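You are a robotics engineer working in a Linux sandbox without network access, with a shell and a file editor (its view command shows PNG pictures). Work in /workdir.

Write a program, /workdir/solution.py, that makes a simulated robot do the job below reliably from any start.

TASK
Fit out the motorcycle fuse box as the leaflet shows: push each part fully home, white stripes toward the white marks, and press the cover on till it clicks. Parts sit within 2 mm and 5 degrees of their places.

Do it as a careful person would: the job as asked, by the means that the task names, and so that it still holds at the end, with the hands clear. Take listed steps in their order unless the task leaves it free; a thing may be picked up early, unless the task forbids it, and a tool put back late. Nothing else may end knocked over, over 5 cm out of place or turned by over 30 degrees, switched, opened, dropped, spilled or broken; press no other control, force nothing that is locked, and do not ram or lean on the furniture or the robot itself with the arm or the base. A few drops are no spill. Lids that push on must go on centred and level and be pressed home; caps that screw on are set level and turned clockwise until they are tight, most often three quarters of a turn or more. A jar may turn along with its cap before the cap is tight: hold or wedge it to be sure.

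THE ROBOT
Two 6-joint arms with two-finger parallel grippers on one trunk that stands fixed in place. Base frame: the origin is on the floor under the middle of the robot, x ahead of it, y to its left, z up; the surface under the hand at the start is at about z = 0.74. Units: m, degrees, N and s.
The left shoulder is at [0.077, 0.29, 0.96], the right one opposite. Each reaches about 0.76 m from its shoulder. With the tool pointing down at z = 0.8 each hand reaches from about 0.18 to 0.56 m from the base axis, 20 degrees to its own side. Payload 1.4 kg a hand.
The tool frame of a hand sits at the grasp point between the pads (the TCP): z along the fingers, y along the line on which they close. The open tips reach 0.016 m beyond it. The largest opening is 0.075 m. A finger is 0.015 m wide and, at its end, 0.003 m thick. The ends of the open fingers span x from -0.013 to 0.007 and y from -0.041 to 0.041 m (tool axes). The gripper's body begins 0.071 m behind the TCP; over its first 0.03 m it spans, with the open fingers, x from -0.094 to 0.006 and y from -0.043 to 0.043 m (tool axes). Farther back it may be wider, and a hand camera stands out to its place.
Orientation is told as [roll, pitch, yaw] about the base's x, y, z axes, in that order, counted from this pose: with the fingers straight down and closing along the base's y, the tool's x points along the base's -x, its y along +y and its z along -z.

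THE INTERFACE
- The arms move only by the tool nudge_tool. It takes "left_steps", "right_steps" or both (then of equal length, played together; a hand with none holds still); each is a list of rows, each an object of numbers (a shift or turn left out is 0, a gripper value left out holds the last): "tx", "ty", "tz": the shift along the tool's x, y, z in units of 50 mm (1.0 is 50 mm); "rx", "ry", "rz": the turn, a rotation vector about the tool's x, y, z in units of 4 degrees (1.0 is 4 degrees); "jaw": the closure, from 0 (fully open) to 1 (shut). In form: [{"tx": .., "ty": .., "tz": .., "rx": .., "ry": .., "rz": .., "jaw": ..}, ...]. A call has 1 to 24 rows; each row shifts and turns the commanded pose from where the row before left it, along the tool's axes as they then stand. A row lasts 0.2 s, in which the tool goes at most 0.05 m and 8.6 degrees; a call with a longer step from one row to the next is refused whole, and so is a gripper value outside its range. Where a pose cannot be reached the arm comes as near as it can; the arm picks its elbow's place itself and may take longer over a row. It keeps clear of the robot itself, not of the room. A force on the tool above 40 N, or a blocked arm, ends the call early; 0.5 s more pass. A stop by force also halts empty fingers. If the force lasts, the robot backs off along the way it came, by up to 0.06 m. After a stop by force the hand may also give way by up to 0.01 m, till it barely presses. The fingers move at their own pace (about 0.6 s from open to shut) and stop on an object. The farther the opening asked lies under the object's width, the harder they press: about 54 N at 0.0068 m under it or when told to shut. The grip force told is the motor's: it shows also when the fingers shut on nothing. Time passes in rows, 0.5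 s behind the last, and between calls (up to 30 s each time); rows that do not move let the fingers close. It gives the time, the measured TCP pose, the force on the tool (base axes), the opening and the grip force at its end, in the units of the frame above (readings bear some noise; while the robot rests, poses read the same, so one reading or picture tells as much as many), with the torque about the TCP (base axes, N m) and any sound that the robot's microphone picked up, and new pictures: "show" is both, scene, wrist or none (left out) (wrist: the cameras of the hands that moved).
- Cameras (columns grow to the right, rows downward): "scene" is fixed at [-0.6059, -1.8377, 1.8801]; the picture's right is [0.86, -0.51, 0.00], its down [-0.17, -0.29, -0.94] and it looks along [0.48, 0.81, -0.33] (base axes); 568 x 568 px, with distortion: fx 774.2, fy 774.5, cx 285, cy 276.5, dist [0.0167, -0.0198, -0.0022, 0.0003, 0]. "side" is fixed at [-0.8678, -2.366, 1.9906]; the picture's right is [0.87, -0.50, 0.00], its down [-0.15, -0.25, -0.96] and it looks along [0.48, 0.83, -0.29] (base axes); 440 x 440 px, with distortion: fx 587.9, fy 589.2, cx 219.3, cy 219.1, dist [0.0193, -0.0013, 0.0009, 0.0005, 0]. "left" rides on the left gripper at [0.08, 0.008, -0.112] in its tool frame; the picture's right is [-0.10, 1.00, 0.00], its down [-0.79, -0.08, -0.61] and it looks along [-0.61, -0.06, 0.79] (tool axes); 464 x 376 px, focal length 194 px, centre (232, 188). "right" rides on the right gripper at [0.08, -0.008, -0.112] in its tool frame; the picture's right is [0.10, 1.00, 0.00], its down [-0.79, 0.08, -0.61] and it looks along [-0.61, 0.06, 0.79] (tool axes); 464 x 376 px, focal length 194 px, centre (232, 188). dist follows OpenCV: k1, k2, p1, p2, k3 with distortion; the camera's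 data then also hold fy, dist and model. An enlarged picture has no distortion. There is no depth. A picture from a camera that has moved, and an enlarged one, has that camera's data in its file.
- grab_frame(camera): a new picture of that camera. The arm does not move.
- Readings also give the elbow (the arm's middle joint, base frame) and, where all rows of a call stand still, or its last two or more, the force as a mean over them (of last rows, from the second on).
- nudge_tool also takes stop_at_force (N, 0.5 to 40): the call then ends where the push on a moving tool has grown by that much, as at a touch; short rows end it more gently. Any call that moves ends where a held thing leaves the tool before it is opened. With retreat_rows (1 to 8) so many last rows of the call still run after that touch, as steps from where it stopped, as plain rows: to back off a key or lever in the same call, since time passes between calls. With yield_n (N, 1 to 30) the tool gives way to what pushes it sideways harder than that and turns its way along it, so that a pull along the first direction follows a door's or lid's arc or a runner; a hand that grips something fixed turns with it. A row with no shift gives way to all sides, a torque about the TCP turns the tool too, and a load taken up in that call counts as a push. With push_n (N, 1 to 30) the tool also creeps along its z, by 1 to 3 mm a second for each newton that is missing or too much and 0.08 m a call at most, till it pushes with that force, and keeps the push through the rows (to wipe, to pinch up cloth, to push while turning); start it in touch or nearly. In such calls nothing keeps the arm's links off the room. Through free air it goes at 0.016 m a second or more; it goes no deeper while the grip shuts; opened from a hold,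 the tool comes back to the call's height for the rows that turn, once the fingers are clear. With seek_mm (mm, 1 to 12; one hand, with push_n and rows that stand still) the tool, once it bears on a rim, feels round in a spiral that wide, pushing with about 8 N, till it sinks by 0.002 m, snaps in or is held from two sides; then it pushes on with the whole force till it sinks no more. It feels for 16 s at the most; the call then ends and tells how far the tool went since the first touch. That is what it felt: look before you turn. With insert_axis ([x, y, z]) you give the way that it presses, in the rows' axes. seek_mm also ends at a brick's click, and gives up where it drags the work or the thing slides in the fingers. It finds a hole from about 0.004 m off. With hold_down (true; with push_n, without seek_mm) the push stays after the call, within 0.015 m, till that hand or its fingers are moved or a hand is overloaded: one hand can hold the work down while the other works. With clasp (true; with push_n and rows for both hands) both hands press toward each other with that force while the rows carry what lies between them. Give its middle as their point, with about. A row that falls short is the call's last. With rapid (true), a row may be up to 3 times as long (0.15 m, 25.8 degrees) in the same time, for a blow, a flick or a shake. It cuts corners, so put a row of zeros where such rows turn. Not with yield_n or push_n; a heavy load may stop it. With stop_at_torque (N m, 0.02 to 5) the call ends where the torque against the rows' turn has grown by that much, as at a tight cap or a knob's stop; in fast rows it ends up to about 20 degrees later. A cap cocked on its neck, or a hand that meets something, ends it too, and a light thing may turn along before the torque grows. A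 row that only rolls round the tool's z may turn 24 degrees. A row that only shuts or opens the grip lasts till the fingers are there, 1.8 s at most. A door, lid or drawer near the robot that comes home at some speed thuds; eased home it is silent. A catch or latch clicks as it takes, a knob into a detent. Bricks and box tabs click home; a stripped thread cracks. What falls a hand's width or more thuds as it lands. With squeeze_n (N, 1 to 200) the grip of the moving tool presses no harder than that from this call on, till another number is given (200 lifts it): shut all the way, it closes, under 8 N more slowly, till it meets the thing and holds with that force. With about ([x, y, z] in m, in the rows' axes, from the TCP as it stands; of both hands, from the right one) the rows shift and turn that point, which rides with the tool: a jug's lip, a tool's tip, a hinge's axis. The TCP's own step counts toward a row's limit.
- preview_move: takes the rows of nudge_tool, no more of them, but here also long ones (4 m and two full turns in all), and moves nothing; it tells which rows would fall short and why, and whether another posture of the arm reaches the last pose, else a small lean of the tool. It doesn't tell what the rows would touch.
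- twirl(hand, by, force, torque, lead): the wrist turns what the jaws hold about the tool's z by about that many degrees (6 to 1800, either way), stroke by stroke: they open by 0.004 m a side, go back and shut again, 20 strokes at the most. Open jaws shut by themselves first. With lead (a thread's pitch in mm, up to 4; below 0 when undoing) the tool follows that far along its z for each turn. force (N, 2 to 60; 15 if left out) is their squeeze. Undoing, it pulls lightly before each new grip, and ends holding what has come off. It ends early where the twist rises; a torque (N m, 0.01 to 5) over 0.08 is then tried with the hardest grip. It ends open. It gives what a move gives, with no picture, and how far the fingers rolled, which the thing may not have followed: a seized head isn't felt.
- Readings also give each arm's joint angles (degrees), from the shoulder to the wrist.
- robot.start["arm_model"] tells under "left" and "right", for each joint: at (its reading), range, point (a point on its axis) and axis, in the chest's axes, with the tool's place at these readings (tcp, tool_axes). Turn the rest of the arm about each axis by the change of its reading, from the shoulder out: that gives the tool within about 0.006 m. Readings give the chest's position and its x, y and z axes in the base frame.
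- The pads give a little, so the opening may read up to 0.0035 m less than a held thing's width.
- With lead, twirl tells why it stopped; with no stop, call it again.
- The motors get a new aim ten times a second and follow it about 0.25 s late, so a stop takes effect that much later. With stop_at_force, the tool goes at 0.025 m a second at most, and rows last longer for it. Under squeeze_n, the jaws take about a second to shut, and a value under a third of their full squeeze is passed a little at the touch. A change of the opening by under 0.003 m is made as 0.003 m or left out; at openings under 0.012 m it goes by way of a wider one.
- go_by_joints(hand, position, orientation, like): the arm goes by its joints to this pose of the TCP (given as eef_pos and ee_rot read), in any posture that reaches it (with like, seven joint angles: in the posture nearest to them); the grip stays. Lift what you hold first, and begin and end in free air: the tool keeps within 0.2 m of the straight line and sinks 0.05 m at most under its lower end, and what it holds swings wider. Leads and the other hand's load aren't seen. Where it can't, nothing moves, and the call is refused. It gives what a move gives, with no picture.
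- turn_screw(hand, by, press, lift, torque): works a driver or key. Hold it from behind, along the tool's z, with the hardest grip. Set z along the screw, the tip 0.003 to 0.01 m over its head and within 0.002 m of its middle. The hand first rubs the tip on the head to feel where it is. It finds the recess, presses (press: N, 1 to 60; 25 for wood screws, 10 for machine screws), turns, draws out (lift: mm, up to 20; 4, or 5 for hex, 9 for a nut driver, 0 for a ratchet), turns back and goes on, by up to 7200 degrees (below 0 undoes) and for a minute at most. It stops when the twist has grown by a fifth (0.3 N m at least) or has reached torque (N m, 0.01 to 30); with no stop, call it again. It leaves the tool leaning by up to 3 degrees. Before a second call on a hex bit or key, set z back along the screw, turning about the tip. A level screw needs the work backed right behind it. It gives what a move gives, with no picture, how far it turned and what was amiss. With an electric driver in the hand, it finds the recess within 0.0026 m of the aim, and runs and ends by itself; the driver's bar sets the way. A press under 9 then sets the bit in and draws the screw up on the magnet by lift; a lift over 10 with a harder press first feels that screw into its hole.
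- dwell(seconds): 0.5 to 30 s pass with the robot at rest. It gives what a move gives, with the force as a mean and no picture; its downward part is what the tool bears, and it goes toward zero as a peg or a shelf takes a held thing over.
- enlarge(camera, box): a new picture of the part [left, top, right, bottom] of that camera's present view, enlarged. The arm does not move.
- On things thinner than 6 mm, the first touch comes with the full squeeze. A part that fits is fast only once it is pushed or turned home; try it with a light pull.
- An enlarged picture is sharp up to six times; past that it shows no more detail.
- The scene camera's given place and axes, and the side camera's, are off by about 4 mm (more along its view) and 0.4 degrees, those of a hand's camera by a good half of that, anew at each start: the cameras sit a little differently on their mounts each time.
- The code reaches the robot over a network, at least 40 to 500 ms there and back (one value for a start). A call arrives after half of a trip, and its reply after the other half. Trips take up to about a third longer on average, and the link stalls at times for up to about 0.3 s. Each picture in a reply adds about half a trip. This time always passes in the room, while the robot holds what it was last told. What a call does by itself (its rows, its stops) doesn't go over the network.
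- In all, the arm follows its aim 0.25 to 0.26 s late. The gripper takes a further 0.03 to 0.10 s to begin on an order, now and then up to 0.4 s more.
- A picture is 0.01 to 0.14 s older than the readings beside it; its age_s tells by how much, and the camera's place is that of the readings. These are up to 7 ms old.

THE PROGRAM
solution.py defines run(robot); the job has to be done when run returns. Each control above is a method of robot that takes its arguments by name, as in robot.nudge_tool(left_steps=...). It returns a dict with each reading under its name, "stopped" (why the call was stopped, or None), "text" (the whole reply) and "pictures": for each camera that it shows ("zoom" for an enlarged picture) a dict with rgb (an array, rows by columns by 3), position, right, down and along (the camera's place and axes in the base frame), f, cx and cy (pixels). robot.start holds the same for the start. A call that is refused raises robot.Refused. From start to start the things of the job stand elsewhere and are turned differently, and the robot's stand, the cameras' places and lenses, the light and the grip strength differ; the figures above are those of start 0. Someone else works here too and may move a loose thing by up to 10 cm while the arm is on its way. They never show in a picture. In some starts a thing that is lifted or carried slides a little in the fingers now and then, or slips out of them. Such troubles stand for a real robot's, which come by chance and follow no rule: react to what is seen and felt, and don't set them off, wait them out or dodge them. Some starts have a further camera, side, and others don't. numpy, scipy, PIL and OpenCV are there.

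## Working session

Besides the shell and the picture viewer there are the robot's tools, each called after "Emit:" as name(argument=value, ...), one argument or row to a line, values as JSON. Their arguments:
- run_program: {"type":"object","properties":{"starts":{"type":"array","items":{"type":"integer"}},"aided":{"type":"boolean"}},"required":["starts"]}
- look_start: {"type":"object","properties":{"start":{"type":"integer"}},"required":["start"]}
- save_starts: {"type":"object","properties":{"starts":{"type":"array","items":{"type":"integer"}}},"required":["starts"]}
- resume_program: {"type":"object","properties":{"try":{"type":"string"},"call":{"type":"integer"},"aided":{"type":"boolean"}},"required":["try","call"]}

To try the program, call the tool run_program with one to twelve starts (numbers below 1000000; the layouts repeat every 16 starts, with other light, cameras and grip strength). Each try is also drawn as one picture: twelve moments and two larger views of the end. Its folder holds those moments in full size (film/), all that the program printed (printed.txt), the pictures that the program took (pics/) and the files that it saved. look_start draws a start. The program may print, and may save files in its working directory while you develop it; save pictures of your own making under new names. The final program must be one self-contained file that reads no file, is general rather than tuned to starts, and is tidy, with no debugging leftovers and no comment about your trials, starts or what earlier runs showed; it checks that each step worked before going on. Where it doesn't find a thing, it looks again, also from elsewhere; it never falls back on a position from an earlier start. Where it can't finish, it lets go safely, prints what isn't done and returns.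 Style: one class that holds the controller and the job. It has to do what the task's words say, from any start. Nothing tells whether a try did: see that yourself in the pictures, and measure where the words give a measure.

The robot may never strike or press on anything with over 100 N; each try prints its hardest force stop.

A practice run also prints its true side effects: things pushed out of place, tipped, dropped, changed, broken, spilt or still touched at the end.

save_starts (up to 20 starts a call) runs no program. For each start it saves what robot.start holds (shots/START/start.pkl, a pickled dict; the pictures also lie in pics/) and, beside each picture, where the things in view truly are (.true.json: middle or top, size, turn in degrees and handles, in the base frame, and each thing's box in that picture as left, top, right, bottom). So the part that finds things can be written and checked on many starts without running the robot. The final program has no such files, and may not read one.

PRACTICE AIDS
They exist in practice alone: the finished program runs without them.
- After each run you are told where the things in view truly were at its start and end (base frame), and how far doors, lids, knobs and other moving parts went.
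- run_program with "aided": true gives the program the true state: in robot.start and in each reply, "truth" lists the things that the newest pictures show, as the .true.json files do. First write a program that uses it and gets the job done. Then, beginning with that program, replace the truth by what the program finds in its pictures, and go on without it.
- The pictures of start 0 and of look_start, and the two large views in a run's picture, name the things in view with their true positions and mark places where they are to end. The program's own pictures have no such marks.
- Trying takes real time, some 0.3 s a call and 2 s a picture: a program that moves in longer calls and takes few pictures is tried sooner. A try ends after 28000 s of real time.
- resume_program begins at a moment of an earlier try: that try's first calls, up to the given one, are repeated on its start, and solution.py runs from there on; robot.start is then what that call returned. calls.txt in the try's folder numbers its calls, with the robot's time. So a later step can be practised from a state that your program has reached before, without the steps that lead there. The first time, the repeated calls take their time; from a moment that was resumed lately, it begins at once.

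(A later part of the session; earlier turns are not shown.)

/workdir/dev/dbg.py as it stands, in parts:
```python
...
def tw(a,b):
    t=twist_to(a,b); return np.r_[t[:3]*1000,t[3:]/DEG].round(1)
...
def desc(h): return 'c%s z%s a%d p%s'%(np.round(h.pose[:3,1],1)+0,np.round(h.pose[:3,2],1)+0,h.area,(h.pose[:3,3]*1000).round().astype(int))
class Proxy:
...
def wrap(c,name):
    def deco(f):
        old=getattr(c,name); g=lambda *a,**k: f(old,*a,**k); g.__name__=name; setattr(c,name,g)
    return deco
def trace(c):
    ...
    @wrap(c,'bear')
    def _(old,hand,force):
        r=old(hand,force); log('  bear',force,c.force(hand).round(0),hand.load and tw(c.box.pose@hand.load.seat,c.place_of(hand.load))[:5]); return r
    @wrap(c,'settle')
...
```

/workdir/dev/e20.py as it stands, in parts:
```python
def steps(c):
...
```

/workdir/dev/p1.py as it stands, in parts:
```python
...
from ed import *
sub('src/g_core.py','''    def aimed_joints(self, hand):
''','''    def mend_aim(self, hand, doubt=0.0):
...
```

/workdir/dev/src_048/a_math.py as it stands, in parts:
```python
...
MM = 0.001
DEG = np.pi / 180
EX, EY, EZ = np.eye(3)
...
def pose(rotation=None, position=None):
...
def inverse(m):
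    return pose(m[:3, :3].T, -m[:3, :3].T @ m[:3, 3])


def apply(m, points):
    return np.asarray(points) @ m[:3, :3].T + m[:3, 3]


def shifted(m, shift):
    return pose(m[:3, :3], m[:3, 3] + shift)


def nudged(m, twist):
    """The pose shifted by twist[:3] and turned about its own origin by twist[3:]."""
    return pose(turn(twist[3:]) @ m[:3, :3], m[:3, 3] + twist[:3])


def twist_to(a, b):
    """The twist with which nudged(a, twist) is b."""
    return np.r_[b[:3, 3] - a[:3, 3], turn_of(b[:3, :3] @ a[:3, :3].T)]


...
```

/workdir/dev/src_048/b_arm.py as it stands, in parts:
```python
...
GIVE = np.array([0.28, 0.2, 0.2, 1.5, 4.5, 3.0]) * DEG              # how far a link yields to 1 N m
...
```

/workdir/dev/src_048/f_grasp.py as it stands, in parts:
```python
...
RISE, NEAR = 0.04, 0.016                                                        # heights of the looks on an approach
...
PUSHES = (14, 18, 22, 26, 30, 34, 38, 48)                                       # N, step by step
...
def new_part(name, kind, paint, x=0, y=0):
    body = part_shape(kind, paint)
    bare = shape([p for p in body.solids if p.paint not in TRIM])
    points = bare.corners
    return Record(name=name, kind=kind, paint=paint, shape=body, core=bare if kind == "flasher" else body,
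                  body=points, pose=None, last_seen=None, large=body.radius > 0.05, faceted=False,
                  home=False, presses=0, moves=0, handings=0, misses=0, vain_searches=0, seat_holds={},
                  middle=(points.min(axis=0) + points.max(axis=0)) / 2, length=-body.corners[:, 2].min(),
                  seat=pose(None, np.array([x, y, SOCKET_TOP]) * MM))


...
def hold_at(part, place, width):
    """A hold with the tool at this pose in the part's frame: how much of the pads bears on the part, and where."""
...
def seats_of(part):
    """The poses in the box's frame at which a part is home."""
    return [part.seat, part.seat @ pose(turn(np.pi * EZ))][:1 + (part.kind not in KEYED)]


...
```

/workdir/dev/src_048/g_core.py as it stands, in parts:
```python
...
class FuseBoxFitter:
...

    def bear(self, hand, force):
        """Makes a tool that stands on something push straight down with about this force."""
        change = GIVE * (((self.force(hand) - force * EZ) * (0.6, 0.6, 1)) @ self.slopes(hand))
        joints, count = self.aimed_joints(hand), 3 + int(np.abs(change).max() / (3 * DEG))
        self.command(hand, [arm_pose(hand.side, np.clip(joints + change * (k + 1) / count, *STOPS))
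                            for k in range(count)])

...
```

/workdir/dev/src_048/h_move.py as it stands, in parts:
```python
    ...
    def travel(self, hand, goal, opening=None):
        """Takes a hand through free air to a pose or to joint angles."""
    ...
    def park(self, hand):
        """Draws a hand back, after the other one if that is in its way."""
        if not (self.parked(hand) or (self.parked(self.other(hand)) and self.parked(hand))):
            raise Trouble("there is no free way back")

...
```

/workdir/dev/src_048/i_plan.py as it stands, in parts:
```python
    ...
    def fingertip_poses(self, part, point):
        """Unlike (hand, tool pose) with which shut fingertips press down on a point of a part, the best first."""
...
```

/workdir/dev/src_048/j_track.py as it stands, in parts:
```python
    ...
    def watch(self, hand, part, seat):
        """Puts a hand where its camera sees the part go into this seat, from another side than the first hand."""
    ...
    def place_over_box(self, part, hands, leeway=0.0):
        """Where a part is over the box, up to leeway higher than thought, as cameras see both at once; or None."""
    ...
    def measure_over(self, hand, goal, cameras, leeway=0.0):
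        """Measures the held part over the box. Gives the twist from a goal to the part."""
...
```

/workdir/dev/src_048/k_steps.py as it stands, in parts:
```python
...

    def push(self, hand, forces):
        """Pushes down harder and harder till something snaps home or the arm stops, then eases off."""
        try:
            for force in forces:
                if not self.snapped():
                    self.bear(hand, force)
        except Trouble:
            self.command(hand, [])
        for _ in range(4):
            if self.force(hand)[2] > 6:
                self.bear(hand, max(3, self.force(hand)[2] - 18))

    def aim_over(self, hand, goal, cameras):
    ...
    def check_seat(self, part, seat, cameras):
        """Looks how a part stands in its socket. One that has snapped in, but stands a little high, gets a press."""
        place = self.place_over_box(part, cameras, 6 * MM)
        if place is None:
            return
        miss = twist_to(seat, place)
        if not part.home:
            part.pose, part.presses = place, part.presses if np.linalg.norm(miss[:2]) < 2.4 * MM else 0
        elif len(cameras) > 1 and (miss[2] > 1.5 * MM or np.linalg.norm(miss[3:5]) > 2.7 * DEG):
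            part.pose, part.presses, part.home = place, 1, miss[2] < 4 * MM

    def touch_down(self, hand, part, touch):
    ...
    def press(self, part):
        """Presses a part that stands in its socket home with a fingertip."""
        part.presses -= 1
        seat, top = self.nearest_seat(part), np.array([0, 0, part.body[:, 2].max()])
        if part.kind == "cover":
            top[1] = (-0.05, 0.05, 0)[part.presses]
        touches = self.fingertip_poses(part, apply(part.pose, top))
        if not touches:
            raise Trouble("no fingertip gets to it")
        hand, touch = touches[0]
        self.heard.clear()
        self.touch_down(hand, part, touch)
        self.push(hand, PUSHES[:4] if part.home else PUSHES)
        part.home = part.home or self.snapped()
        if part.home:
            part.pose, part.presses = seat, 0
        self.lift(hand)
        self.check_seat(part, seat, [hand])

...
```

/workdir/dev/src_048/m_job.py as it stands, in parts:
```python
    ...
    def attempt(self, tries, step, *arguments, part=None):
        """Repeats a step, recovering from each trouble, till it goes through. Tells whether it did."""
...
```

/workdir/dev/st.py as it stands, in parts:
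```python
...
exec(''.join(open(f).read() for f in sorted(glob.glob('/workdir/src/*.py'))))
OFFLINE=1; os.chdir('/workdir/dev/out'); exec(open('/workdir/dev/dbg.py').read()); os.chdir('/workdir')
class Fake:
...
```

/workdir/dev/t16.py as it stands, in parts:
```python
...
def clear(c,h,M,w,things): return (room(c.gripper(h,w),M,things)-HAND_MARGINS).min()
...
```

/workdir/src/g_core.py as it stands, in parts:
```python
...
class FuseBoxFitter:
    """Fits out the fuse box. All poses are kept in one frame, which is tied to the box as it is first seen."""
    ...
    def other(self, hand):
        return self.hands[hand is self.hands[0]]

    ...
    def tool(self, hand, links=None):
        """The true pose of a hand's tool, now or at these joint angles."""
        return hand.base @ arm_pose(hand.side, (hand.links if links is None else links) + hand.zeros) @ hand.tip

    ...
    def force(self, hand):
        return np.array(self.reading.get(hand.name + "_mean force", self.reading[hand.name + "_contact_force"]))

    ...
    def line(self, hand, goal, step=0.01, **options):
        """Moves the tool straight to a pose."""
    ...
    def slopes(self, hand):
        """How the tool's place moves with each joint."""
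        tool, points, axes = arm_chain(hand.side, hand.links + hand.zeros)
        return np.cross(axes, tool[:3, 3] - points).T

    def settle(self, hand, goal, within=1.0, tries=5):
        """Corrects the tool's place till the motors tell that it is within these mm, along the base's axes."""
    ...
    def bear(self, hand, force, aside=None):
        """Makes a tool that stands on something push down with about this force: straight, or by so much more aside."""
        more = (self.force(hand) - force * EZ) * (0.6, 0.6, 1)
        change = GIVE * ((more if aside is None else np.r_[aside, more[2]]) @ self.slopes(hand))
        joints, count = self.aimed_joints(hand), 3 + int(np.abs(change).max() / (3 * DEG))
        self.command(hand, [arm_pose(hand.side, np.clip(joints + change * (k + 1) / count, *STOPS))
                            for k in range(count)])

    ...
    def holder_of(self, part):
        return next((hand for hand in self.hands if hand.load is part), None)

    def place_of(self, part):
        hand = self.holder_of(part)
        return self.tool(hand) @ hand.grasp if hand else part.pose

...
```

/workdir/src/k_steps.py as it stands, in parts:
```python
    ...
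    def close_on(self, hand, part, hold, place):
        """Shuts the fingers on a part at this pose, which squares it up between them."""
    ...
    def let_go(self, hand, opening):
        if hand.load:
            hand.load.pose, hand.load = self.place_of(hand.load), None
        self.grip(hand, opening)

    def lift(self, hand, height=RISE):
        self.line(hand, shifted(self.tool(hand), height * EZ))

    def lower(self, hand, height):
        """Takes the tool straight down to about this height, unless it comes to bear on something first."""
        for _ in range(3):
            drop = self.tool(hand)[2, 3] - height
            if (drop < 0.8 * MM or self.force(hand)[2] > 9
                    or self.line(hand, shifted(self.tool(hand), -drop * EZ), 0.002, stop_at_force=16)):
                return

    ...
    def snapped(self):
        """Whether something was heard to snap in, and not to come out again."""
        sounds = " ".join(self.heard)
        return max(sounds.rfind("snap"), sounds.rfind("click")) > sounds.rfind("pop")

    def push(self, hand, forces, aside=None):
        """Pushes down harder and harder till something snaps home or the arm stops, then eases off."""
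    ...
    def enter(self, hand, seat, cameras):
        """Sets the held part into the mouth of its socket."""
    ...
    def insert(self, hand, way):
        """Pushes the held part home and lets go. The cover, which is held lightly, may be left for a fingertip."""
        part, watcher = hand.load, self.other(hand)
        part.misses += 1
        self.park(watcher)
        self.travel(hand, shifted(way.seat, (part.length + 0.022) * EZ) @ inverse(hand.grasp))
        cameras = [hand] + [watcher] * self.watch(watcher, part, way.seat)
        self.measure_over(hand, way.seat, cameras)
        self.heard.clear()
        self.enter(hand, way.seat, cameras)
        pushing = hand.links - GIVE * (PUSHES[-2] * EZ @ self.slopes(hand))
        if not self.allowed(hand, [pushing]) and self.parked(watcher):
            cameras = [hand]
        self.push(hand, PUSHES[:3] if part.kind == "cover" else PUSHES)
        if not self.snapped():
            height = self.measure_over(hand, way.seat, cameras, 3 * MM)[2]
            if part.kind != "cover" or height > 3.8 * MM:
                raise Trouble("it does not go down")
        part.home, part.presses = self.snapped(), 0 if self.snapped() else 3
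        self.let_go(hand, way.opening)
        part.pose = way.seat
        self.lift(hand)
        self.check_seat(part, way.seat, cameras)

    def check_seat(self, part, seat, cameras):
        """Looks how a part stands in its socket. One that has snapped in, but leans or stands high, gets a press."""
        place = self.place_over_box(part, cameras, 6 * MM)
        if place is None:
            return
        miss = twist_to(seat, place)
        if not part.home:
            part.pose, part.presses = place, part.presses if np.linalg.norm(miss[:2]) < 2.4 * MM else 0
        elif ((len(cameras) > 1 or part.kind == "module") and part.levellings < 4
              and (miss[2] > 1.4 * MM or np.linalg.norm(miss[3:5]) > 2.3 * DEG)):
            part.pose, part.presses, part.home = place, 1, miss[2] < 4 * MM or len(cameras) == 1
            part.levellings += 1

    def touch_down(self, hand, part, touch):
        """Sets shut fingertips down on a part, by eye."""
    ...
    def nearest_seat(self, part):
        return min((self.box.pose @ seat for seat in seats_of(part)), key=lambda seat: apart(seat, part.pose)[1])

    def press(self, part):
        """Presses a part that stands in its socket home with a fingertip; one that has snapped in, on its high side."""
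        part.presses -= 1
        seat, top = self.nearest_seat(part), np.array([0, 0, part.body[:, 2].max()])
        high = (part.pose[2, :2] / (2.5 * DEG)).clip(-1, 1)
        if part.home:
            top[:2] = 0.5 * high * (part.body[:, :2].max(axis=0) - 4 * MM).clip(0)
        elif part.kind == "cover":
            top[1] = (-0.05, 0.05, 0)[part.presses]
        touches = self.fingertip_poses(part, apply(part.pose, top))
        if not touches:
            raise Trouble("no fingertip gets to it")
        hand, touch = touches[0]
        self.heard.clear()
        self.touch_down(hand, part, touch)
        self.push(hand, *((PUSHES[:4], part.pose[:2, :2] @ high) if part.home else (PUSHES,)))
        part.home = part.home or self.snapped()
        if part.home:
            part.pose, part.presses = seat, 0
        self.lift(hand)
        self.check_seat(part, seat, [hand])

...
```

```bash
cd /workdir && sed -i 's/home=False, presses=0, moves=0,/home=False, presses=0, levellings=0, moves=0,/' src/f_grasp.py && sed -i 's/top\[:2\] = 0.5 \* high/top[:2] = 0.6 * high/' src/k_steps.py && python3 - <<'E'
s=open('dev/dbg.py').read()
s=s.replace("    def _(old,hand,force):\n        r=old(hand,force);","    def _(old,hand,force,*a):\n        r=old(hand,force,*a);")
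open('dev/dbg.py','w').write(s)
E
cat > dev/e32.py <<'E'

def run(robot):
    P=Proxy(robot); resumed=not robot.start.get('pictures')
    if resumed:
        pics={n:robot.grab_frame(camera=n)['pictures'][n] for n in ('left','right')}
        P.start=dict(robot.dwell(seconds=0.5),pictures=pics)
    c=FuseBoxFitter(P); trace(c); steps(c); T=[None]
    @wrap(c,'call')
    def _(old,control,**a):
        r=old(control,**a)
        for t in r.get('truth') or []:
            if 'ignition' in t['name']: T[0]=t
        return r
    @wrap(c,'check_seat')
    def _(old,part,seat,cams):
        old(part,seat,cams); print(' seat cams',len(cams),tw(seat,part.pose)[:5] if part.presses else 'ok',T[0]['centre'],T[0]['tilt'])
    for hand in c.hands[:2*resumed]: c.attempt(3,c.park,hand)
    for hand in c.hands: c.attempt(3,c.learn_hand,hand)
    p=c.parts[0]; seat=c.box.pose@seats_of(p)[0]
    if resumed:
        p.pose=seat; p.home=True; hand=c.hands[1]; c.check_seat(p,seat,[hand])
    else: c.attempt(3,c.survey,c.box.pose[:3,3]-0.15*EX)
    c.attempt(6,c.fit,p,part=p)
    for off,aside in (((0,-0.02),(0,-5)),((-0.006,0),(-4,0)),((0.006,0.02),(3,4)),((0.007,0),(4,0))):
        print('shove',aside); p.levellings=0
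        def shove():
            hand,touch=c.fingertip_poses(p,apply(seat,(*off,0.042)))[0]
            c.touch_down(hand,p,touch); c.push(hand,(12,14,16),aside); c.lift(hand); c.check_seat(p,seat,[hand])
        c.heard.clear(); c.attempt(1,shove); c.attempt(3,c.fit,p,part=p)
    for hand in c.hands: c.attempt(3,c.park,hand)
E
./mk dev/dbg.py dev/e20.py dev/e32.py
```

```text
(no output)
```

Emit:
resume_program(
  try="048_start194",
  call=278,
  aided=true,
)

```text
start 194: the program ran to its end; ended at 792 s after 180 calls; force stops 0; side effects: none; picture: runs/053_start194/film.png
truly, at the start (base frame, m): red blade fuse middle [0.442, 0.268, 0.742], turned -10.0 degrees; green blade fuse middle [0.408, 0.051, 0.742], turned -174.0 degrees; blue blade fuse middle [0.465, 0.16, 0.742], turned 180.0 degrees; orange blade fuse middle [0.638, 0.343, 0.742], turned -160.0 degrees; purple blade fuse middle [0.458, -0.159, 0.742], turned 179.0 degrees; black relay middle [0.488, -0.462, 0.754], turned -63.0 degrees; black relay middle [0.566, -0.23, 0.754], turned 162.0 degrees; black relay middle [0.492, -0.522, 0.754], turned 133.0 degrees; flasher can middle [0.358, 0.14, 0.755], turned -78.0 degrees; ignition module middle [0.737, -0.292, 0.752], turned -22.0 degrees; brown diode middle [0.464, 0.211, 0.746], turned -116.0 degrees; clear fuse cover middle [0.384, -0.153, 0.752], turned 93.0 degrees; fuse holder middle [0.585, 0.21, 0.748], turned -90.0 degrees; relay holder middle [0.595, -0.35, 0.748], turned -90.0 degrees
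truly, at the end (base frame, m): red blade fuse middle [0.442, 0.268, 0.742], turned -10.0 degrees; green blade fuse middle [0.408, 0.051, 0.742], turned -174.0 degrees; blue blade fuse middle [0.465, 0.16, 0.742], turned 180.0 degrees; orange blade fuse middle [0.638, 0.343, 0.742], turned -160.0 degrees; yellow blade fuse middle [0.375, -0.012, 0.742], turned -12.0 degrees; purple blade fuse middle [0.458, -0.159, 0.742], turned 179.0 degrees; black relay middle [0.488, -0.462, 0.754], turned -63.0 degrees; black relay middle [0.566, -0.23, 0.754], turned 162.0 degrees; black relay middle [0.492, -0.522, 0.754], turned 133.0 degrees; flasher can middle [0.358, 0.14, 0.755], turned -78.0 degrees; ignition module middle [0.663, -0.03, 0.791], turned -90.0 degrees; brown diode middle [0.464, 0.211, 0.746], turned -116.0 degrees; clear fuse cover middle [0.384, -0.153, 0.752], turned 93.0 degrees; relay holder middle [0.595, -0.35, 0.748], turned -90.0 degrees
 seat cams 1 [0.1 -0.2 1.7 3.6 -0.2] [0.664, -0.032, 0.792] 4
 seat cams 1 [0.2 1.5 4.7 -1.7 -1.4] [0.663, -0.029, 0.791] 3
 seat cams 1 ok [0.664, -0.031, 0.791] 2
shove (0, -5)
 seat cams 1 [2.4 -0.7 3.3 1.5 3.1] [0.665, -0.031, 0.791] 4
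 seat cams 1 ok [0.663, -0.03, 0.791] 2
shove (-4, 0)
 seat cams 1 ok [0.664, -0.029, 0.791] 2
shove (3, 4)
 seat cams 1 ok [0.664, -0.029, 0.791] 2
shove (4, 0)
 seat cams 1 ok [0.663, -0.03, 0.791] 2
```

```bash
cd /workdir; grep -v "^##" runs/053_start194/trace.txt | cut -c1-110 | grep -v "settle\|> seat" | head -90
```

```text
  d001 place_o s0.98 n188 [0 -0.2 1.7 3.9 -0.2 0.5]
  over [0.1 -0.2 1.7 3.6 -0.2 0.4]
> touch_down @55 right ignition module [29 64 -38 24 0 -90]
  d002 track s0.72 n208 [3.7 -0.4 0.5 -0.5 -2.3 -0.2]
  d003 track s0.67 n191 [-0.8 1.7 1 0 -1.6 0]
  bear 14 [-3 -2 11] None
  bear 18 [-4 -3 16] None
  bear 22 [-5 -5 20] None
  bear 26 [-5 -6 23] None
  bear 5.379999999999999 [2 -1 8] None
  bear 3 [3 0 5] None
  d004 place_o s0.87 n178 [0.4 2.8 4.3 -1.9 -1.5 0.2]
  over [0.2 1.5 4.7 -1.7 -1.4 0.2]
> touch_down @74 right ignition module [27 66 -45 33 1 -91]
  d005 track s0.95 n188 [0.5 -0.2 -2 -0.3 -0.4 -0.1]
  d006 track s0.85 n172 [0.4 0.3 0.2 -0.3 -0.4 -0.1]
  bear 14 [-5 -1 15] None
  bear 18 [-8 -2 17] None
  bear 22 [-10 -2 22] None
  bear 26 [-4 0 18] None
  bear 3 [2 3 5] None
  d007 place_o s0.78 n125 [0 -0.5 1.4 1.5 -0.9 -0.1]
  over [0 -0.4 1.2 1.2 -0.8 -0.1]
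> touch_down @90 right ignition module [26 64 -39 29 2 -92]
  d008 track s0.79 n175 [2 0.6 2.8 1.7 -1 0]
  d009 track s0.77 n147 [-0.1 -0.7 0.6 0.5 0 -0.1]
  bear 12 [-5 2 11] None
  bear 14 [-3 5 11] None
  bear 16 [-3 0 2] None
  d010 place_o s0.95 n96 [0.7 -1.4 0.2 -0.8 4.5 0.1]
  over [2.4 -0.7 3.3 1.5 3.1 -0.1]
> touch_down @104 right ignition module [28 64 -36 23 1 -90]
  d011 track s0.98 n210 [0 -0.2 -1.3 0 1 0.2]
  d012 track s0.93 n191 [-0.6 0.6 -0.3 -0.1 0 0]
  bear 14 [-6 -3 15] None
  bear 18 [-8 -5 18] None
  bear 22 [-10 -7 22] None
  bear 26 [-10 -8 26] None
  bear 7.879999999999999 [-1 -4 7] None
  bear 3 [1 -1 3] None
  d013 place_o s0.79 n177 [-0.2 0.3 1 -1.1 -1.6 0.1]
  over [-0.2 0.2 1 -1 -1.5 0.1]
> touch_down @121 right ignition module [28 65 -41 30 1 -90]
  d014 track s0.80 n205 [1.4 0 1.8 -1.2 -1.6 0]
  d015 track s0.78 n187 [-0.8 1.5 0 -0.1 -0.1 0.1]
  bear 12 [-5 -3 14] None
  bear 14 [-4 -4 16] None
  bear 16 [-6 -7 17] None
  bear 3 [-1 -2 2] None
  d016 place_o s0.78 n180 [-0.7 -1.1 -1.1 -0.1 1.1 -0.3]
  over [0 0.6 0.3 -1.4 -0.7 -0.2]
> touch_down @139 right ignition module [29 68 -45 27 0 -89]
  d017 track s0.80 n206 [0.6 0.8 0.6 -0.2 0.9 -0.3]
  d018 track s0.85 n207 [0.9 -2.9 -0.6 -0.1 -0.3 -0.2]
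  bear 12 [-2 -2 6] None
  bear 14 [2 -2 10] None
  bear 16 [-2 -1 1] None
  d019 place_o s0.79 n175 [-2.1 0.8 -0.7 -0.6 1 0.4]
  over [0.1 0.1 1.2 -2.1 -0.2 0]
> touch_down @157 right ignition module [27 65 -38 24 1 -91]
  d020 track s0.79 n201 [-1 2.4 0 -0.6 0.7 0.6]
  d021 track s0.73 n164 [-0.2 0.3 0 -0.1 0 0]
  bear 12 [-5 -2 11] None
  bear 14 [-3 0 7] None
  bear 16 [-3 0 14] None
  bear 3 [0 2 2] None
  d022 place_o s0.96 n114 [-1.1 -2.4 -0.1 2.9 -1.6 -0.2]
  over [-0.1 0.3 0.7 0.1 -1.9 -0.1]
```

```bash
cd /workdir && cp dev/src_048/g_core.py dev/src_048/k_steps.py src/ && python3 - <<'E'
def rep(f,a,b):
    s=open(f).read(); assert s.count(a)==1,(f,a,s.count(a)); open(f,'w').write(s.replace(a,b))
rep('src/g_core.py','''    def bear(self, hand, force):
        """Makes a tool that stands on something push straight down with about this force."""
        change = GIVE * (((self.force(hand) - force * EZ) * (0.6, 0.6, 1)) @ self.slopes(hand))
''','''    def bear(self, hand, force, give=0.6):
        """Makes a tool that stands on something push down with about this force, giving way to that share of a side push."""
        change = GIVE * (((self.force(hand) - force * EZ) * (give, give, 1)) @ self.slopes(hand))
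''')
rep('src/k_steps.py','''    def push(self, hand, forces):
''','''    def push(self, hand, forces, give=0.6):
''')
rep('src/k_steps.py','''                    self.bear(hand, force)
''','''                    self.bear(hand, force, give)
''')
rep('src/k_steps.py','''                self.bear(hand, max(3, self.force(hand)[2] - 18))
''','''                self.bear(hand, max(3, self.force(hand)[2] - 18), give)
''')
rep('src/k_steps.py','''One that has snapped in, but stands a little high, gets a press."""''','''One that has snapped in, but leans or stands high, gets a press."""''')
rep('src/k_steps.py','''        miss = twist_to(seat, place)
        if not part.home:
''','''        miss = twist_to(seat, place)
        lean = np.linalg.norm(miss[3:5])
        if not part.home:
''')
rep('src/k_steps.py','''        elif len(cameras) > 1 and (miss[2] > 1.5 * MM or np.linalg.norm(miss[3:5]) > 2.7 * DEG):
            part.pose, part.presses, part.home = place, 1, miss[2] < 4 * MM
''','''        elif len(cameras) > 1 and (miss[2] > 1.5 * MM or lean > 2.7 * DEG):
            part.pose, part.presses, part.home = place, 1, miss[2] < 4 * MM
        elif part.kind == "module" and lean > 2.3 * DEG and part.levellings < 4:
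            part.pose, part.presses = pose(place[:3, :3], seat[:3, 3] + MM * EZ), 1
            part.levellings += 1
''')
rep('src/k_steps.py','''        """Presses a part that stands in its socket home with a fingertip."""
        part.presses -= 1
        seat, top = self.nearest_seat(part), np.array([0, 0, part.body[:, 2].max()])
        if part.kind == "cover":
            top[1] = (-0.05, 0.05, 0)[part.presses]
''','''        """Presses a part that stands in its socket home with a fingertip. The tall module is pressed toward its high side."""
        part.presses -= 1
        seat, top = self.nearest_seat(part), np.array([0, 0, part.body[:, 2].max()])
        if part.kind == "cover":
            top[1] = (-0.05, 0.05, 0)[part.presses]
        elif part.kind == "module":
            top[:2] = (part.pose[2, :2] * 1.5 * MM / DEG).clip(-5 * MM, 5 * MM)
''')
rep('src/k_steps.py','''        self.push(hand, PUSHES[:4] if part.home else PUSHES)
''','''        if part.home:
            self.push(hand, PUSHES[:3], give=0)
        else:
            self.push(hand, PUSHES)
''')
s=open('dev/e32.py').read()
s=s.replace("for off,aside in (((0,-0.02),(0,-5)),((-0.006,0),(-4,0)),((0.006,0.02),(3,4)),((0.007,0),(4,0))):","for off in ((0,-0.021),(-0.008,0),(0,0.021),(0.008,0)):").replace("print('shove',aside)","print('shove',off)").replace("c.push(hand,(12,14,16),aside)","c.push(hand,(14,20,26),0)")
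open('dev/e32.py','w').write(s)
E
./mk dev/dbg.py dev/e20.py dev/e32.py
```

```text
(no output)
```

Emit:
resume_program(
  try="048_start194",
  call=278,
  aided=true,
)

```text
start 194: the program ran to its end; ended at 920 s after 267 calls; force stops 0; side effects: none; picture: runs/054_start194/film.png
truly, at the start (base frame, m): red blade fuse middle [0.442, 0.268, 0.742], turned -10.0 degrees; green blade fuse middle [0.408, 0.051, 0.742], turned -174.0 degrees; blue blade fuse middle [0.465, 0.16, 0.742], turned 180.0 degrees; orange blade fuse middle [0.638, 0.343, 0.742], turned -160.0 degrees; purple blade fuse middle [0.458, -0.159, 0.742], turned 179.0 degrees; black relay middle [0.488, -0.462, 0.754], turned -63.0 degrees; black relay middle [0.566, -0.23, 0.754], turned 162.0 degrees; black relay middle [0.492, -0.522, 0.754], turned 133.0 degrees; flasher can middle [0.358, 0.14, 0.755], turned -78.0 degrees; ignition module middle [0.737, -0.292, 0.752], turned -22.0 degrees; brown diode middle [0.464, 0.211, 0.746], turned -116.0 degrees; clear fuse cover middle [0.384, -0.153, 0.752], turned 93.0 degrees; fuse holder middle [0.585, 0.21, 0.748], turned -90.0 degrees; relay holder middle [0.595, -0.35, 0.748], turned -90.0 degrees
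truly, at the end (base frame, m): red blade fuse middle [0.442, 0.268, 0.742], turned -10.0 degrees; green blade fuse middle [0.408, 0.051, 0.742], turned -174.0 degrees; blue blade fuse middle [0.465, 0.16, 0.742], turned 180.0 degrees; orange blade fuse middle [0.638, 0.343, 0.742], turned -160.0 degrees; yellow blade fuse middle [0.375, -0.012, 0.742], turned -12.0 degrees; purple blade fuse middle [0.458, -0.159, 0.742], turned 179.0 degrees; black relay middle [0.488, -0.462, 0.754], turned -63.0 degrees; black relay middle [0.566, -0.23, 0.754], turned 162.0 degrees; black relay middle [0.492, -0.522, 0.754], turned 133.0 degrees; flasher can middle [0.358, 0.14, 0.755], turned -78.0 degrees; ignition module middle [0.663, -0.03, 0.791], turned -90.0 degrees; brown diode middle [0.464, 0.211, 0.746], turned -116.0 degrees; clear fuse cover middle [0.384, -0.153, 0.752], turned 93.0 degrees; relay holder middle [0.595, -0.35, 0.748], turned -90.0 degrees
 seat cams 1 [0 0 1 3.6 -0.2] [0.664, -0.032, 0.792] 4
 seat cams 1 [0 0 1 -0.1 -4.2] [0.662, -0.03, 0.791] 4
 seat cams 1 [0 0 1 -0.2 -4.3] [0.662, -0.03, 0.791] 4
 seat cams 1 [0 0 1 -0.3 -4.7] [0.662, -0.03, 0.791] 4
 seat cams 1 ok [0.663, -0.03, 0.791] 3
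shove (0, -0.021)
 seat cams 1 ok [0.664, -0.031, 0.791] 1
shove (-0.008, 0)
 seat cams 1 ok [0.665, -0.03, 0.791] 2
shove (0, 0.021)
 seat cams 1 [0 0 1 -1 -6.6] [0.663, -0.03, 0.791] 3
ignition module: out of reach
shove (0.008, 0)
 seat cams 1 [0 0 1 0.3 -3.5] [0.663, -0.03, 0.791] 4
 seat cams 1 [0 0 1 0.2 -3.5] [0.663, -0.03, 0.791] 4
 seat cams 1 [0 0 1 -0.3 -3.7] [0.663, -0.03, 0.791] 4
 seat cams 1 [0 0 1 -0.1 -3.7] [0.663, -0.03, 0.791] 3
 seat cams 1 ok [0.663, -0.03, 0.791] 3
```

Emit:
run_program(
  starts=[199,196,197],
  aided=true,
)

```text
start 199: the program ran to its end; ended at 647 s after 426 calls; force stops 0; side effects: none; picture: runs/055_start199/film.png
truly, at the start (base frame, m): red blade fuse middle [0.551, 0.095, 0.742], turned -38.0 degrees; green blade fuse middle [0.623, 0.106, 0.742], turned -33.0 degrees; blue blade fuse middle [0.485, 0.319, 0.742], turned -52.0 degrees; orange blade fuse middle [0.36, 0.194, 0.742], turned 46.0 degrees; yellow blade fuse middle [0.518, 0.133, 0.742], turned 118.0 degrees; purple blade fuse middle [0.691, 0.062, 0.742], turned 97.0 degrees; black relay middle [0.329, -0.209, 0.754], turned 33.0 degrees; black relay middle [0.682, -0.103, 0.754], turned 122.0 degrees; black relay middle [0.69, -0.3, 0.754], turned -45.0 degrees; flasher can middle [0.302, 0.261, 0.755], turned -141.0 degrees; ignition module middle [0.38, -0.353, 0.752], turned -168.0 degrees; brown diode middle [0.484, 0.078, 0.746], turned 55.0 degrees; clear fuse cover middle [0.382, -0.046, 0.752], turned 108.0 degrees; fuse holder middle [0.535, 0.21, 0.748], turned -90.0 degrees; relay holder middle [0.545, -0.35, 0.748], turned -90.0 degrees
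truly, at the end (base frame, m): red blade fuse middle [0.551, 0.095, 0.742], turned -38.0 degrees; green blade fuse middle [0.623, 0.106, 0.742], turned -33.0 degrees; blue blade fuse middle [0.485, 0.319, 0.742], turned -52.0 degrees; orange blade fuse middle [0.36, 0.194, 0.742], turned 46.0 degrees; yellow blade fuse middle [0.518, 0.133, 0.742], turned 118.0 degrees; purple blade fuse middle [0.691, 0.062, 0.742], turned 97.0 degrees; black relay middle [0.329, -0.209, 0.754], turned 33.0 degrees; black relay middle [0.682, -0.103, 0.754], turned 122.0 degrees; black relay middle [0.69, -0.3, 0.754], turned -45.0 degrees; flasher can middle [0.302, 0.261, 0.755], turned -141.0 degrees; ignition module middle [0.616, -0.03, 0.791], turned -90.0 degrees; brown diode middle [0.484, 0.078, 0.746], turned 55.0 degrees; clear fuse cover middle [0.382, -0.046, 0.752], turned 108.0 degrees; relay holder middle [0.545, -0.35, 0.748], turned -90.0 degrees; fuse holder middle [0.535, 0.21, 0.748], turned -90.0 degrees
 seat cams 2 ok [0.614, -0.031, 0.791] 1
shove (0, -0.021)
 seat cams 1 [0 0 1 0.4 3.8] [0.616, -0.03, 0.791] 5
 seat cams 1 [0 0 1 0 3.9] [0.616, -0.03, 0.791] 5
 seat cams 1 [0 0 1 0 3.9] [0.616, -0.03, 0.791] 5
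 seat cams 1 [0 0 1 0 3.9] [0.616, -0.03, 0.791] 5
 seat cams 1 ok [0.616, -0.03, 0.791] 4
shove (-0.008, 0)
shove: out of reach
shove (0, 0.021)
 seat cams 1 [0 0 1 0.1 2.5] [0.615, -0.03, 0.791] 3
 seat cams 1 [0 0 1 0.1 3.7] [0.616, -0.03, 0.791] 4
 seat cams 1 [0 0 1 0 3.7] [0.616, -0.03, 0.791] 4
 seat cams 1 [0 0 1 0 3.9] [0.616, -0.03, 0.791] 4
 seat cams 1 ok [0.616, -0.03, 0.791] 4
shove (0.008, 0)
shove: out of reach

start 196: the program ran to its end; ended at 633 s after 411 calls; force stops 1, the hardest at 42 N; side effects: none; picture: runs/055_start196/film.png
truly, at the start (base frame, m): red blade fuse middle [0.37, 0.115, 0.742], turned 129.0 degrees; green blade fuse middle [0.472, -0.02, 0.742], turned -48.0 degrees; blue blade fuse middle [0.73, 0.25, 0.742], turned 144.0 degrees; orange blade fuse middle [0.383, 0.0, 0.742], turned -147.0 degrees; yellow blade fuse middle [0.532, 0.103, 0.742], turned 157.0 degrees; purple blade fuse middle [0.708, 0.065, 0.742], turned 69.0 degrees; black relay middle [0.425, -0.303, 0.754], turned 0.0 degrees; black relay middle [0.573, -0.207, 0.756], turned -90.0 degrees; black relay middle [0.464, -0.368, 0.754], turned 149.0 degrees; flasher can middle [0.706, 0.151, 0.755], turned -179.0 degrees; ignition module middle [0.674, -0.249, 0.759], turned -27.0 degrees; brown diode middle [0.456, 0.329, 0.746], turned 162.0 degrees; clear fuse cover middle [0.438, -0.148, 0.752], turned 68.0 degrees; fuse holder middle [0.585, 0.21, 0.748], turned -90.0 degrees; relay holder middle [0.595, -0.35, 0.748], turned -90.0 degrees
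truly, at the end (base frame, m): red blade fuse middle [0.37, 0.115, 0.742], turned 129.0 degrees; green blade fuse middle [0.472, -0.02, 0.742], turned -48.0 degrees; blue blade fuse middle [0.73, 0.25, 0.742], turned 144.0 degrees; orange blade fuse middle [0.383, 0.0, 0.742], turned -147.0 degrees; yellow blade fuse middle [0.532, 0.103, 0.742], turned 157.0 degrees; purple blade fuse middle [0.708, 0.065, 0.742], turned 69.0 degrees; black relay middle [0.425, -0.303, 0.754], turned 0.0 degrees; black relay middle [0.573, -0.207, 0.756], turned -90.0 degrees; black relay middle [0.464, -0.368, 0.754], turned 149.0 degrees; flasher can middle [0.706, 0.151, 0.755], turned -179.0 degrees; ignition module middle [0.663, -0.03, 0.79], turned -90.0 degrees; brown diode middle [0.456, 0.329, 0.746], turned 162.0 degrees; clear fuse cover middle [0.438, -0.148, 0.752], turned 68.0 degrees; relay holder middle [0.595, -0.35, 0.748], turned -90.0 degrees
ignition module: it does not go down
ignition module: out of reach
 seat cams 2 ok [0.664, -0.03, 0.791] 1
shove (0, -0.021)
 seat cams 1 ok [0.664, -0.03, 0.791] 1
shove (-0.008, 0)
shove: out of reach
shove (0, 0.021)
 seat cams 1 ok [0.663, -0.03, 0.791] 2
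shove (0.008, 0)
 seat cams 1 ok [0.663, -0.03, 0.79] 2

start 197: the program ran to its end; ended at 552 s after 326 calls; force stops 0; side effects: none; picture: runs/055_start197/film.png
truly, at the start (base frame, m): green blade fuse middle [0.423, -0.144, 0.742], turned 58.0 degrees; orange blade fuse middle [0.364, -0.112, 0.742], turned -145.0 degrees; yellow blade fuse middle [0.485, -0.014, 0.742], turned -122.0 degrees; purple blade fuse middle [0.245, -0.032, 0.742], turned 147.0 degrees; black relay middle [0.401, -0.365, 0.754], turned 49.0 degrees; black relay middle [0.435, -0.429, 0.754], turned -84.0 degrees; black relay middle [0.375, -0.215, 0.754], turned 156.0 degrees; flasher can middle [0.496, 0.255, 0.755], turned 137.0 degrees; ignition module middle [0.314, -0.303, 0.752], turned -101.0 degrees; brown diode middle [0.543, 0.011, 0.746], turned -134.0 degrees; clear fuse cover middle [0.362, -0.015, 0.752], turned -4.0 degrees; fuse holder middle [0.535, 0.11, 0.748], turned -90.0 degrees; relay holder middle [0.545, -0.45, 0.748], turned -90.0 degrees
truly, at the end (base frame, m): green blade fuse middle [0.423, -0.144, 0.742], turned 58.0 degrees; orange blade fuse middle [0.364, -0.112, 0.742], turned -145.0 degrees; yellow blade fuse middle [0.485, -0.014, 0.742], turned -122.0 degrees; purple blade fuse middle [0.245, -0.032, 0.742], turned 147.0 degrees; black relay middle [0.401, -0.365, 0.754], turned 49.0 degrees; black relay middle [0.435, -0.429, 0.754], turned -84.0 degrees; black relay middle [0.375, -0.215, 0.754], turned 156.0 degrees; flasher can middle [0.496, 0.255, 0.755], turned 137.0 degrees; ignition module middle [0.615, -0.13, 0.79], turned -90.0 degrees; brown diode middle [0.543, 0.011, 0.746], turned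 -134.0 degrees; clear fuse cover middle [0.362, -0.015, 0.752], turned -4.0 degrees; relay holder middle [0.545, -0.45, 0.748], turned -90.0 degrees
ignition module: the part is not where it was
 seat cams 1 ok [0.614, -0.13, 0.79] 1
shove (0, -0.021)
 seat cams 1 ok [0.615, -0.13, 0.79] 1
shove (-0.008, 0)
 seat cams 1 ok [0.614, -0.13, 0.79] 0
shove (0, 0.021)
 seat cams 1 ok [0.614, -0.13, 0.79] 0
shove (0.008, 0)
 seat cams 1 ok [0.615, -0.13, 0.79] 1
```

```bash
cd /workdir && cp dev/src_048/*.py src/ && python3 - <<'E'
def rep(f,a,b):
    s=open(f).read(); assert s.count(a)==1,(f,a,s.count(a)); open(f,'w').write(s.replace(a,b))
rep('src/k_steps.py','''        self.enter(hand, way.seat, cameras)
''','''        self.enter(hand, way.seat, cameras)
        hold = hold_at(part, inverse(hand.grasp), hand.width)
''')
rep('src/k_steps.py','''        part.home, part.presses = self.snapped(), 0 if self.snapped() else 3
        self.let_go(hand, way.opening)
        part.pose = way.seat
        self.lift(hand)
        self.check_seat(part, way.seat, cameras)
''','''        self.leave(hand, way)
        if part.kind == "module":
            self.straighten(hand, part, hold, way, cameras)
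        self.check_seat(part, way.seat, cameras)

    def leave(self, hand, way):
        """Lets go of a part in its socket."""
        part = hand.load
        part.home, part.presses = self.snapped(), 0 if self.snapped() else 3
        self.let_go(hand, way.opening)
        part.pose = way.seat
        self.lift(hand)

    def straighten(self, hand, part, hold, way, cameras):
        """Takes hold of a tall part again while it leans in its socket, and sets it upright by eye."""
        for _ in range(3):
            place = self.place_over_box(part, cameras, 3 * MM)
            if place is None or not part.home or np.linalg.norm(twist_to(way.seat, place)[3:5]) < 2 * DEG:
                return
            goal = way.seat @ hold.pose
            self.line(hand, shifted(goal, 0.025 * EZ), stop_at_force=20)
            self.settle(hand, shifted(goal, 0.025 * EZ), (1, 1, 4))
            self.lower(hand, goal[2, 3])
            self.settle(hand, goal, (1, 1, 2), 3)
            self.close_on(hand, part, hold, place)
            part.home, hand.grasp = False, inverse(self.tool(hand)) @ place
            for _ in range(4):
                miss = self.measure_over(hand, way.seat, cameras)
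                if np.linalg.norm(miss[3:5]) < DEG:
                    break
                self.line(hand, nudged(self.place_of(part), np.r_[0, 0, 0, -miss[3:5], 0]) @ inverse(hand.grasp))
            self.leave(hand, way)
''')
rep('src/k_steps.py','''        elif len(cameras) > 1 and (miss[2] > 1.5 * MM or np.linalg.norm(miss[3:5]) > 2.7 * DEG):
            part.pose, part.presses, part.home = place, 1, miss[2] < 4 * MM
''','''        elif len(cameras) > 1 and (miss[2] > 1.5 * MM or np.linalg.norm(miss[3:5]) > 2.7 * DEG):
            part.home = miss[2] < 4 * MM
            if part.kind != "module" or not part.home:
                part.pose, part.presses = place, 1
''')
E
grep -n -A14 "^def hold_at" src/f_grasp.py
cat > dev/e33.py <<'E'

def run(robot):
    c=FuseBoxFitter(Proxy(robot)); trace(c); steps(c); T=[None]; ctx={}
    @wrap(c,'call')
    def _(old,control,**a):
        r=old(control,**a)
        for t in r.get('truth') or []:
            if 'ignition' in t['name']: T[0]=t
        return r
    @wrap(c,'place_over_box')
    def _(old,part,*a):
        r=old(part,*a)
        if ctx.get('on'): print('  ','held' if c.holder_of(part) else 'free',None if r is None else tw(ctx['a'][3].seat,r)[:5],(np.array(T[0]['centre'])*1000).round().astype(int),T[0]['tilt'],c.force(ctx['a'][0]).round())
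        return r
    @wrap(c,'straighten')
    def _(old,*a):
        ctx.update(a=a,on=True); print(' cams',len(a[4]),a[0].name,desc(a[2]))
        try: old(*a)
        finally: ctx['on']=False
    for hand in c.hands: c.attempt(3,c.learn_hand,hand)
    p=c.parts[0]; c.attempt(3,c.survey,c.box.pose[:3,3]-0.15*EX)
    c.attempt(6,c.fit,p,part=p)
    hand,_,hold,way,cams=ctx['a']; seat=way.seat; heard=list(c.heard)
    for off in ((0,-0.021),(0,0.021)):
        print('shove',off)
        def shove():
            c.park(hand); h,touch=c.fingertip_poses(p,apply(seat,(*off,0.042)))[0]
            c.heard.clear(); c.touch_down(h,p,touch); c.push(h,(14,20,26,26)); c.lift(h); c.park(h); p.pose=seat
        def again():
            c.heard[:]=heard; c.travel(hand,shifted(seat@hold.pose,RISE*EZ),way.opening)
            cs=[hand]
            if off[1]>0:
                hand.load,hand.grasp=p,inverse(hold.pose)
                try: cs+=[c.other(hand)]*c.watch(c.other(hand),p,seat)
                finally: hand.load=None
            c.straighten(hand,p,hold,way,cs)
        c.attempt(1,shove); c.attempt(1,again)
    for hand in c.hands: c.attempt(3,c.park,hand)
E
./mk dev/dbg.py dev/e20.py dev/e33.py
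```

```text
35:def hold_at(part, place, width):
36-    """A hold with the tool at this pose in the part's frame: how much of the pads bears on the part, and where."""
37-    points = part.body
38-    plane = place[:3, [0, 2]]
39-    face = cv2.convexHull(((points - place[:3, 3]) @ plane / MM).astype(np.float32))
40-    area, patch = cv2.intersectConvexConvex(face, (PAD / MM).astype(np.float32))
41-    spot = place[:3, 3] + plane @ patch[:, 0].mean(axis=0) * MM - part.middle if area > 0 else np.zeros(3)
42-    return Record(pose=place, width=width, area=area, spot=spot, askew=False, seating={}, onward={})
43-
44-
45-def holds(part, closings, floor, toward, tilts):
46-    """Holds that close along these axes, tilted from pointing toward, with the fingers above a (normal, height)."""
47-    points, middle, found = part.body, part.middle, {}
48-    for closing in closings:
49-        span = (part.shape.corners if abs(closing[2]) > 0.3 else points) @ closing
```

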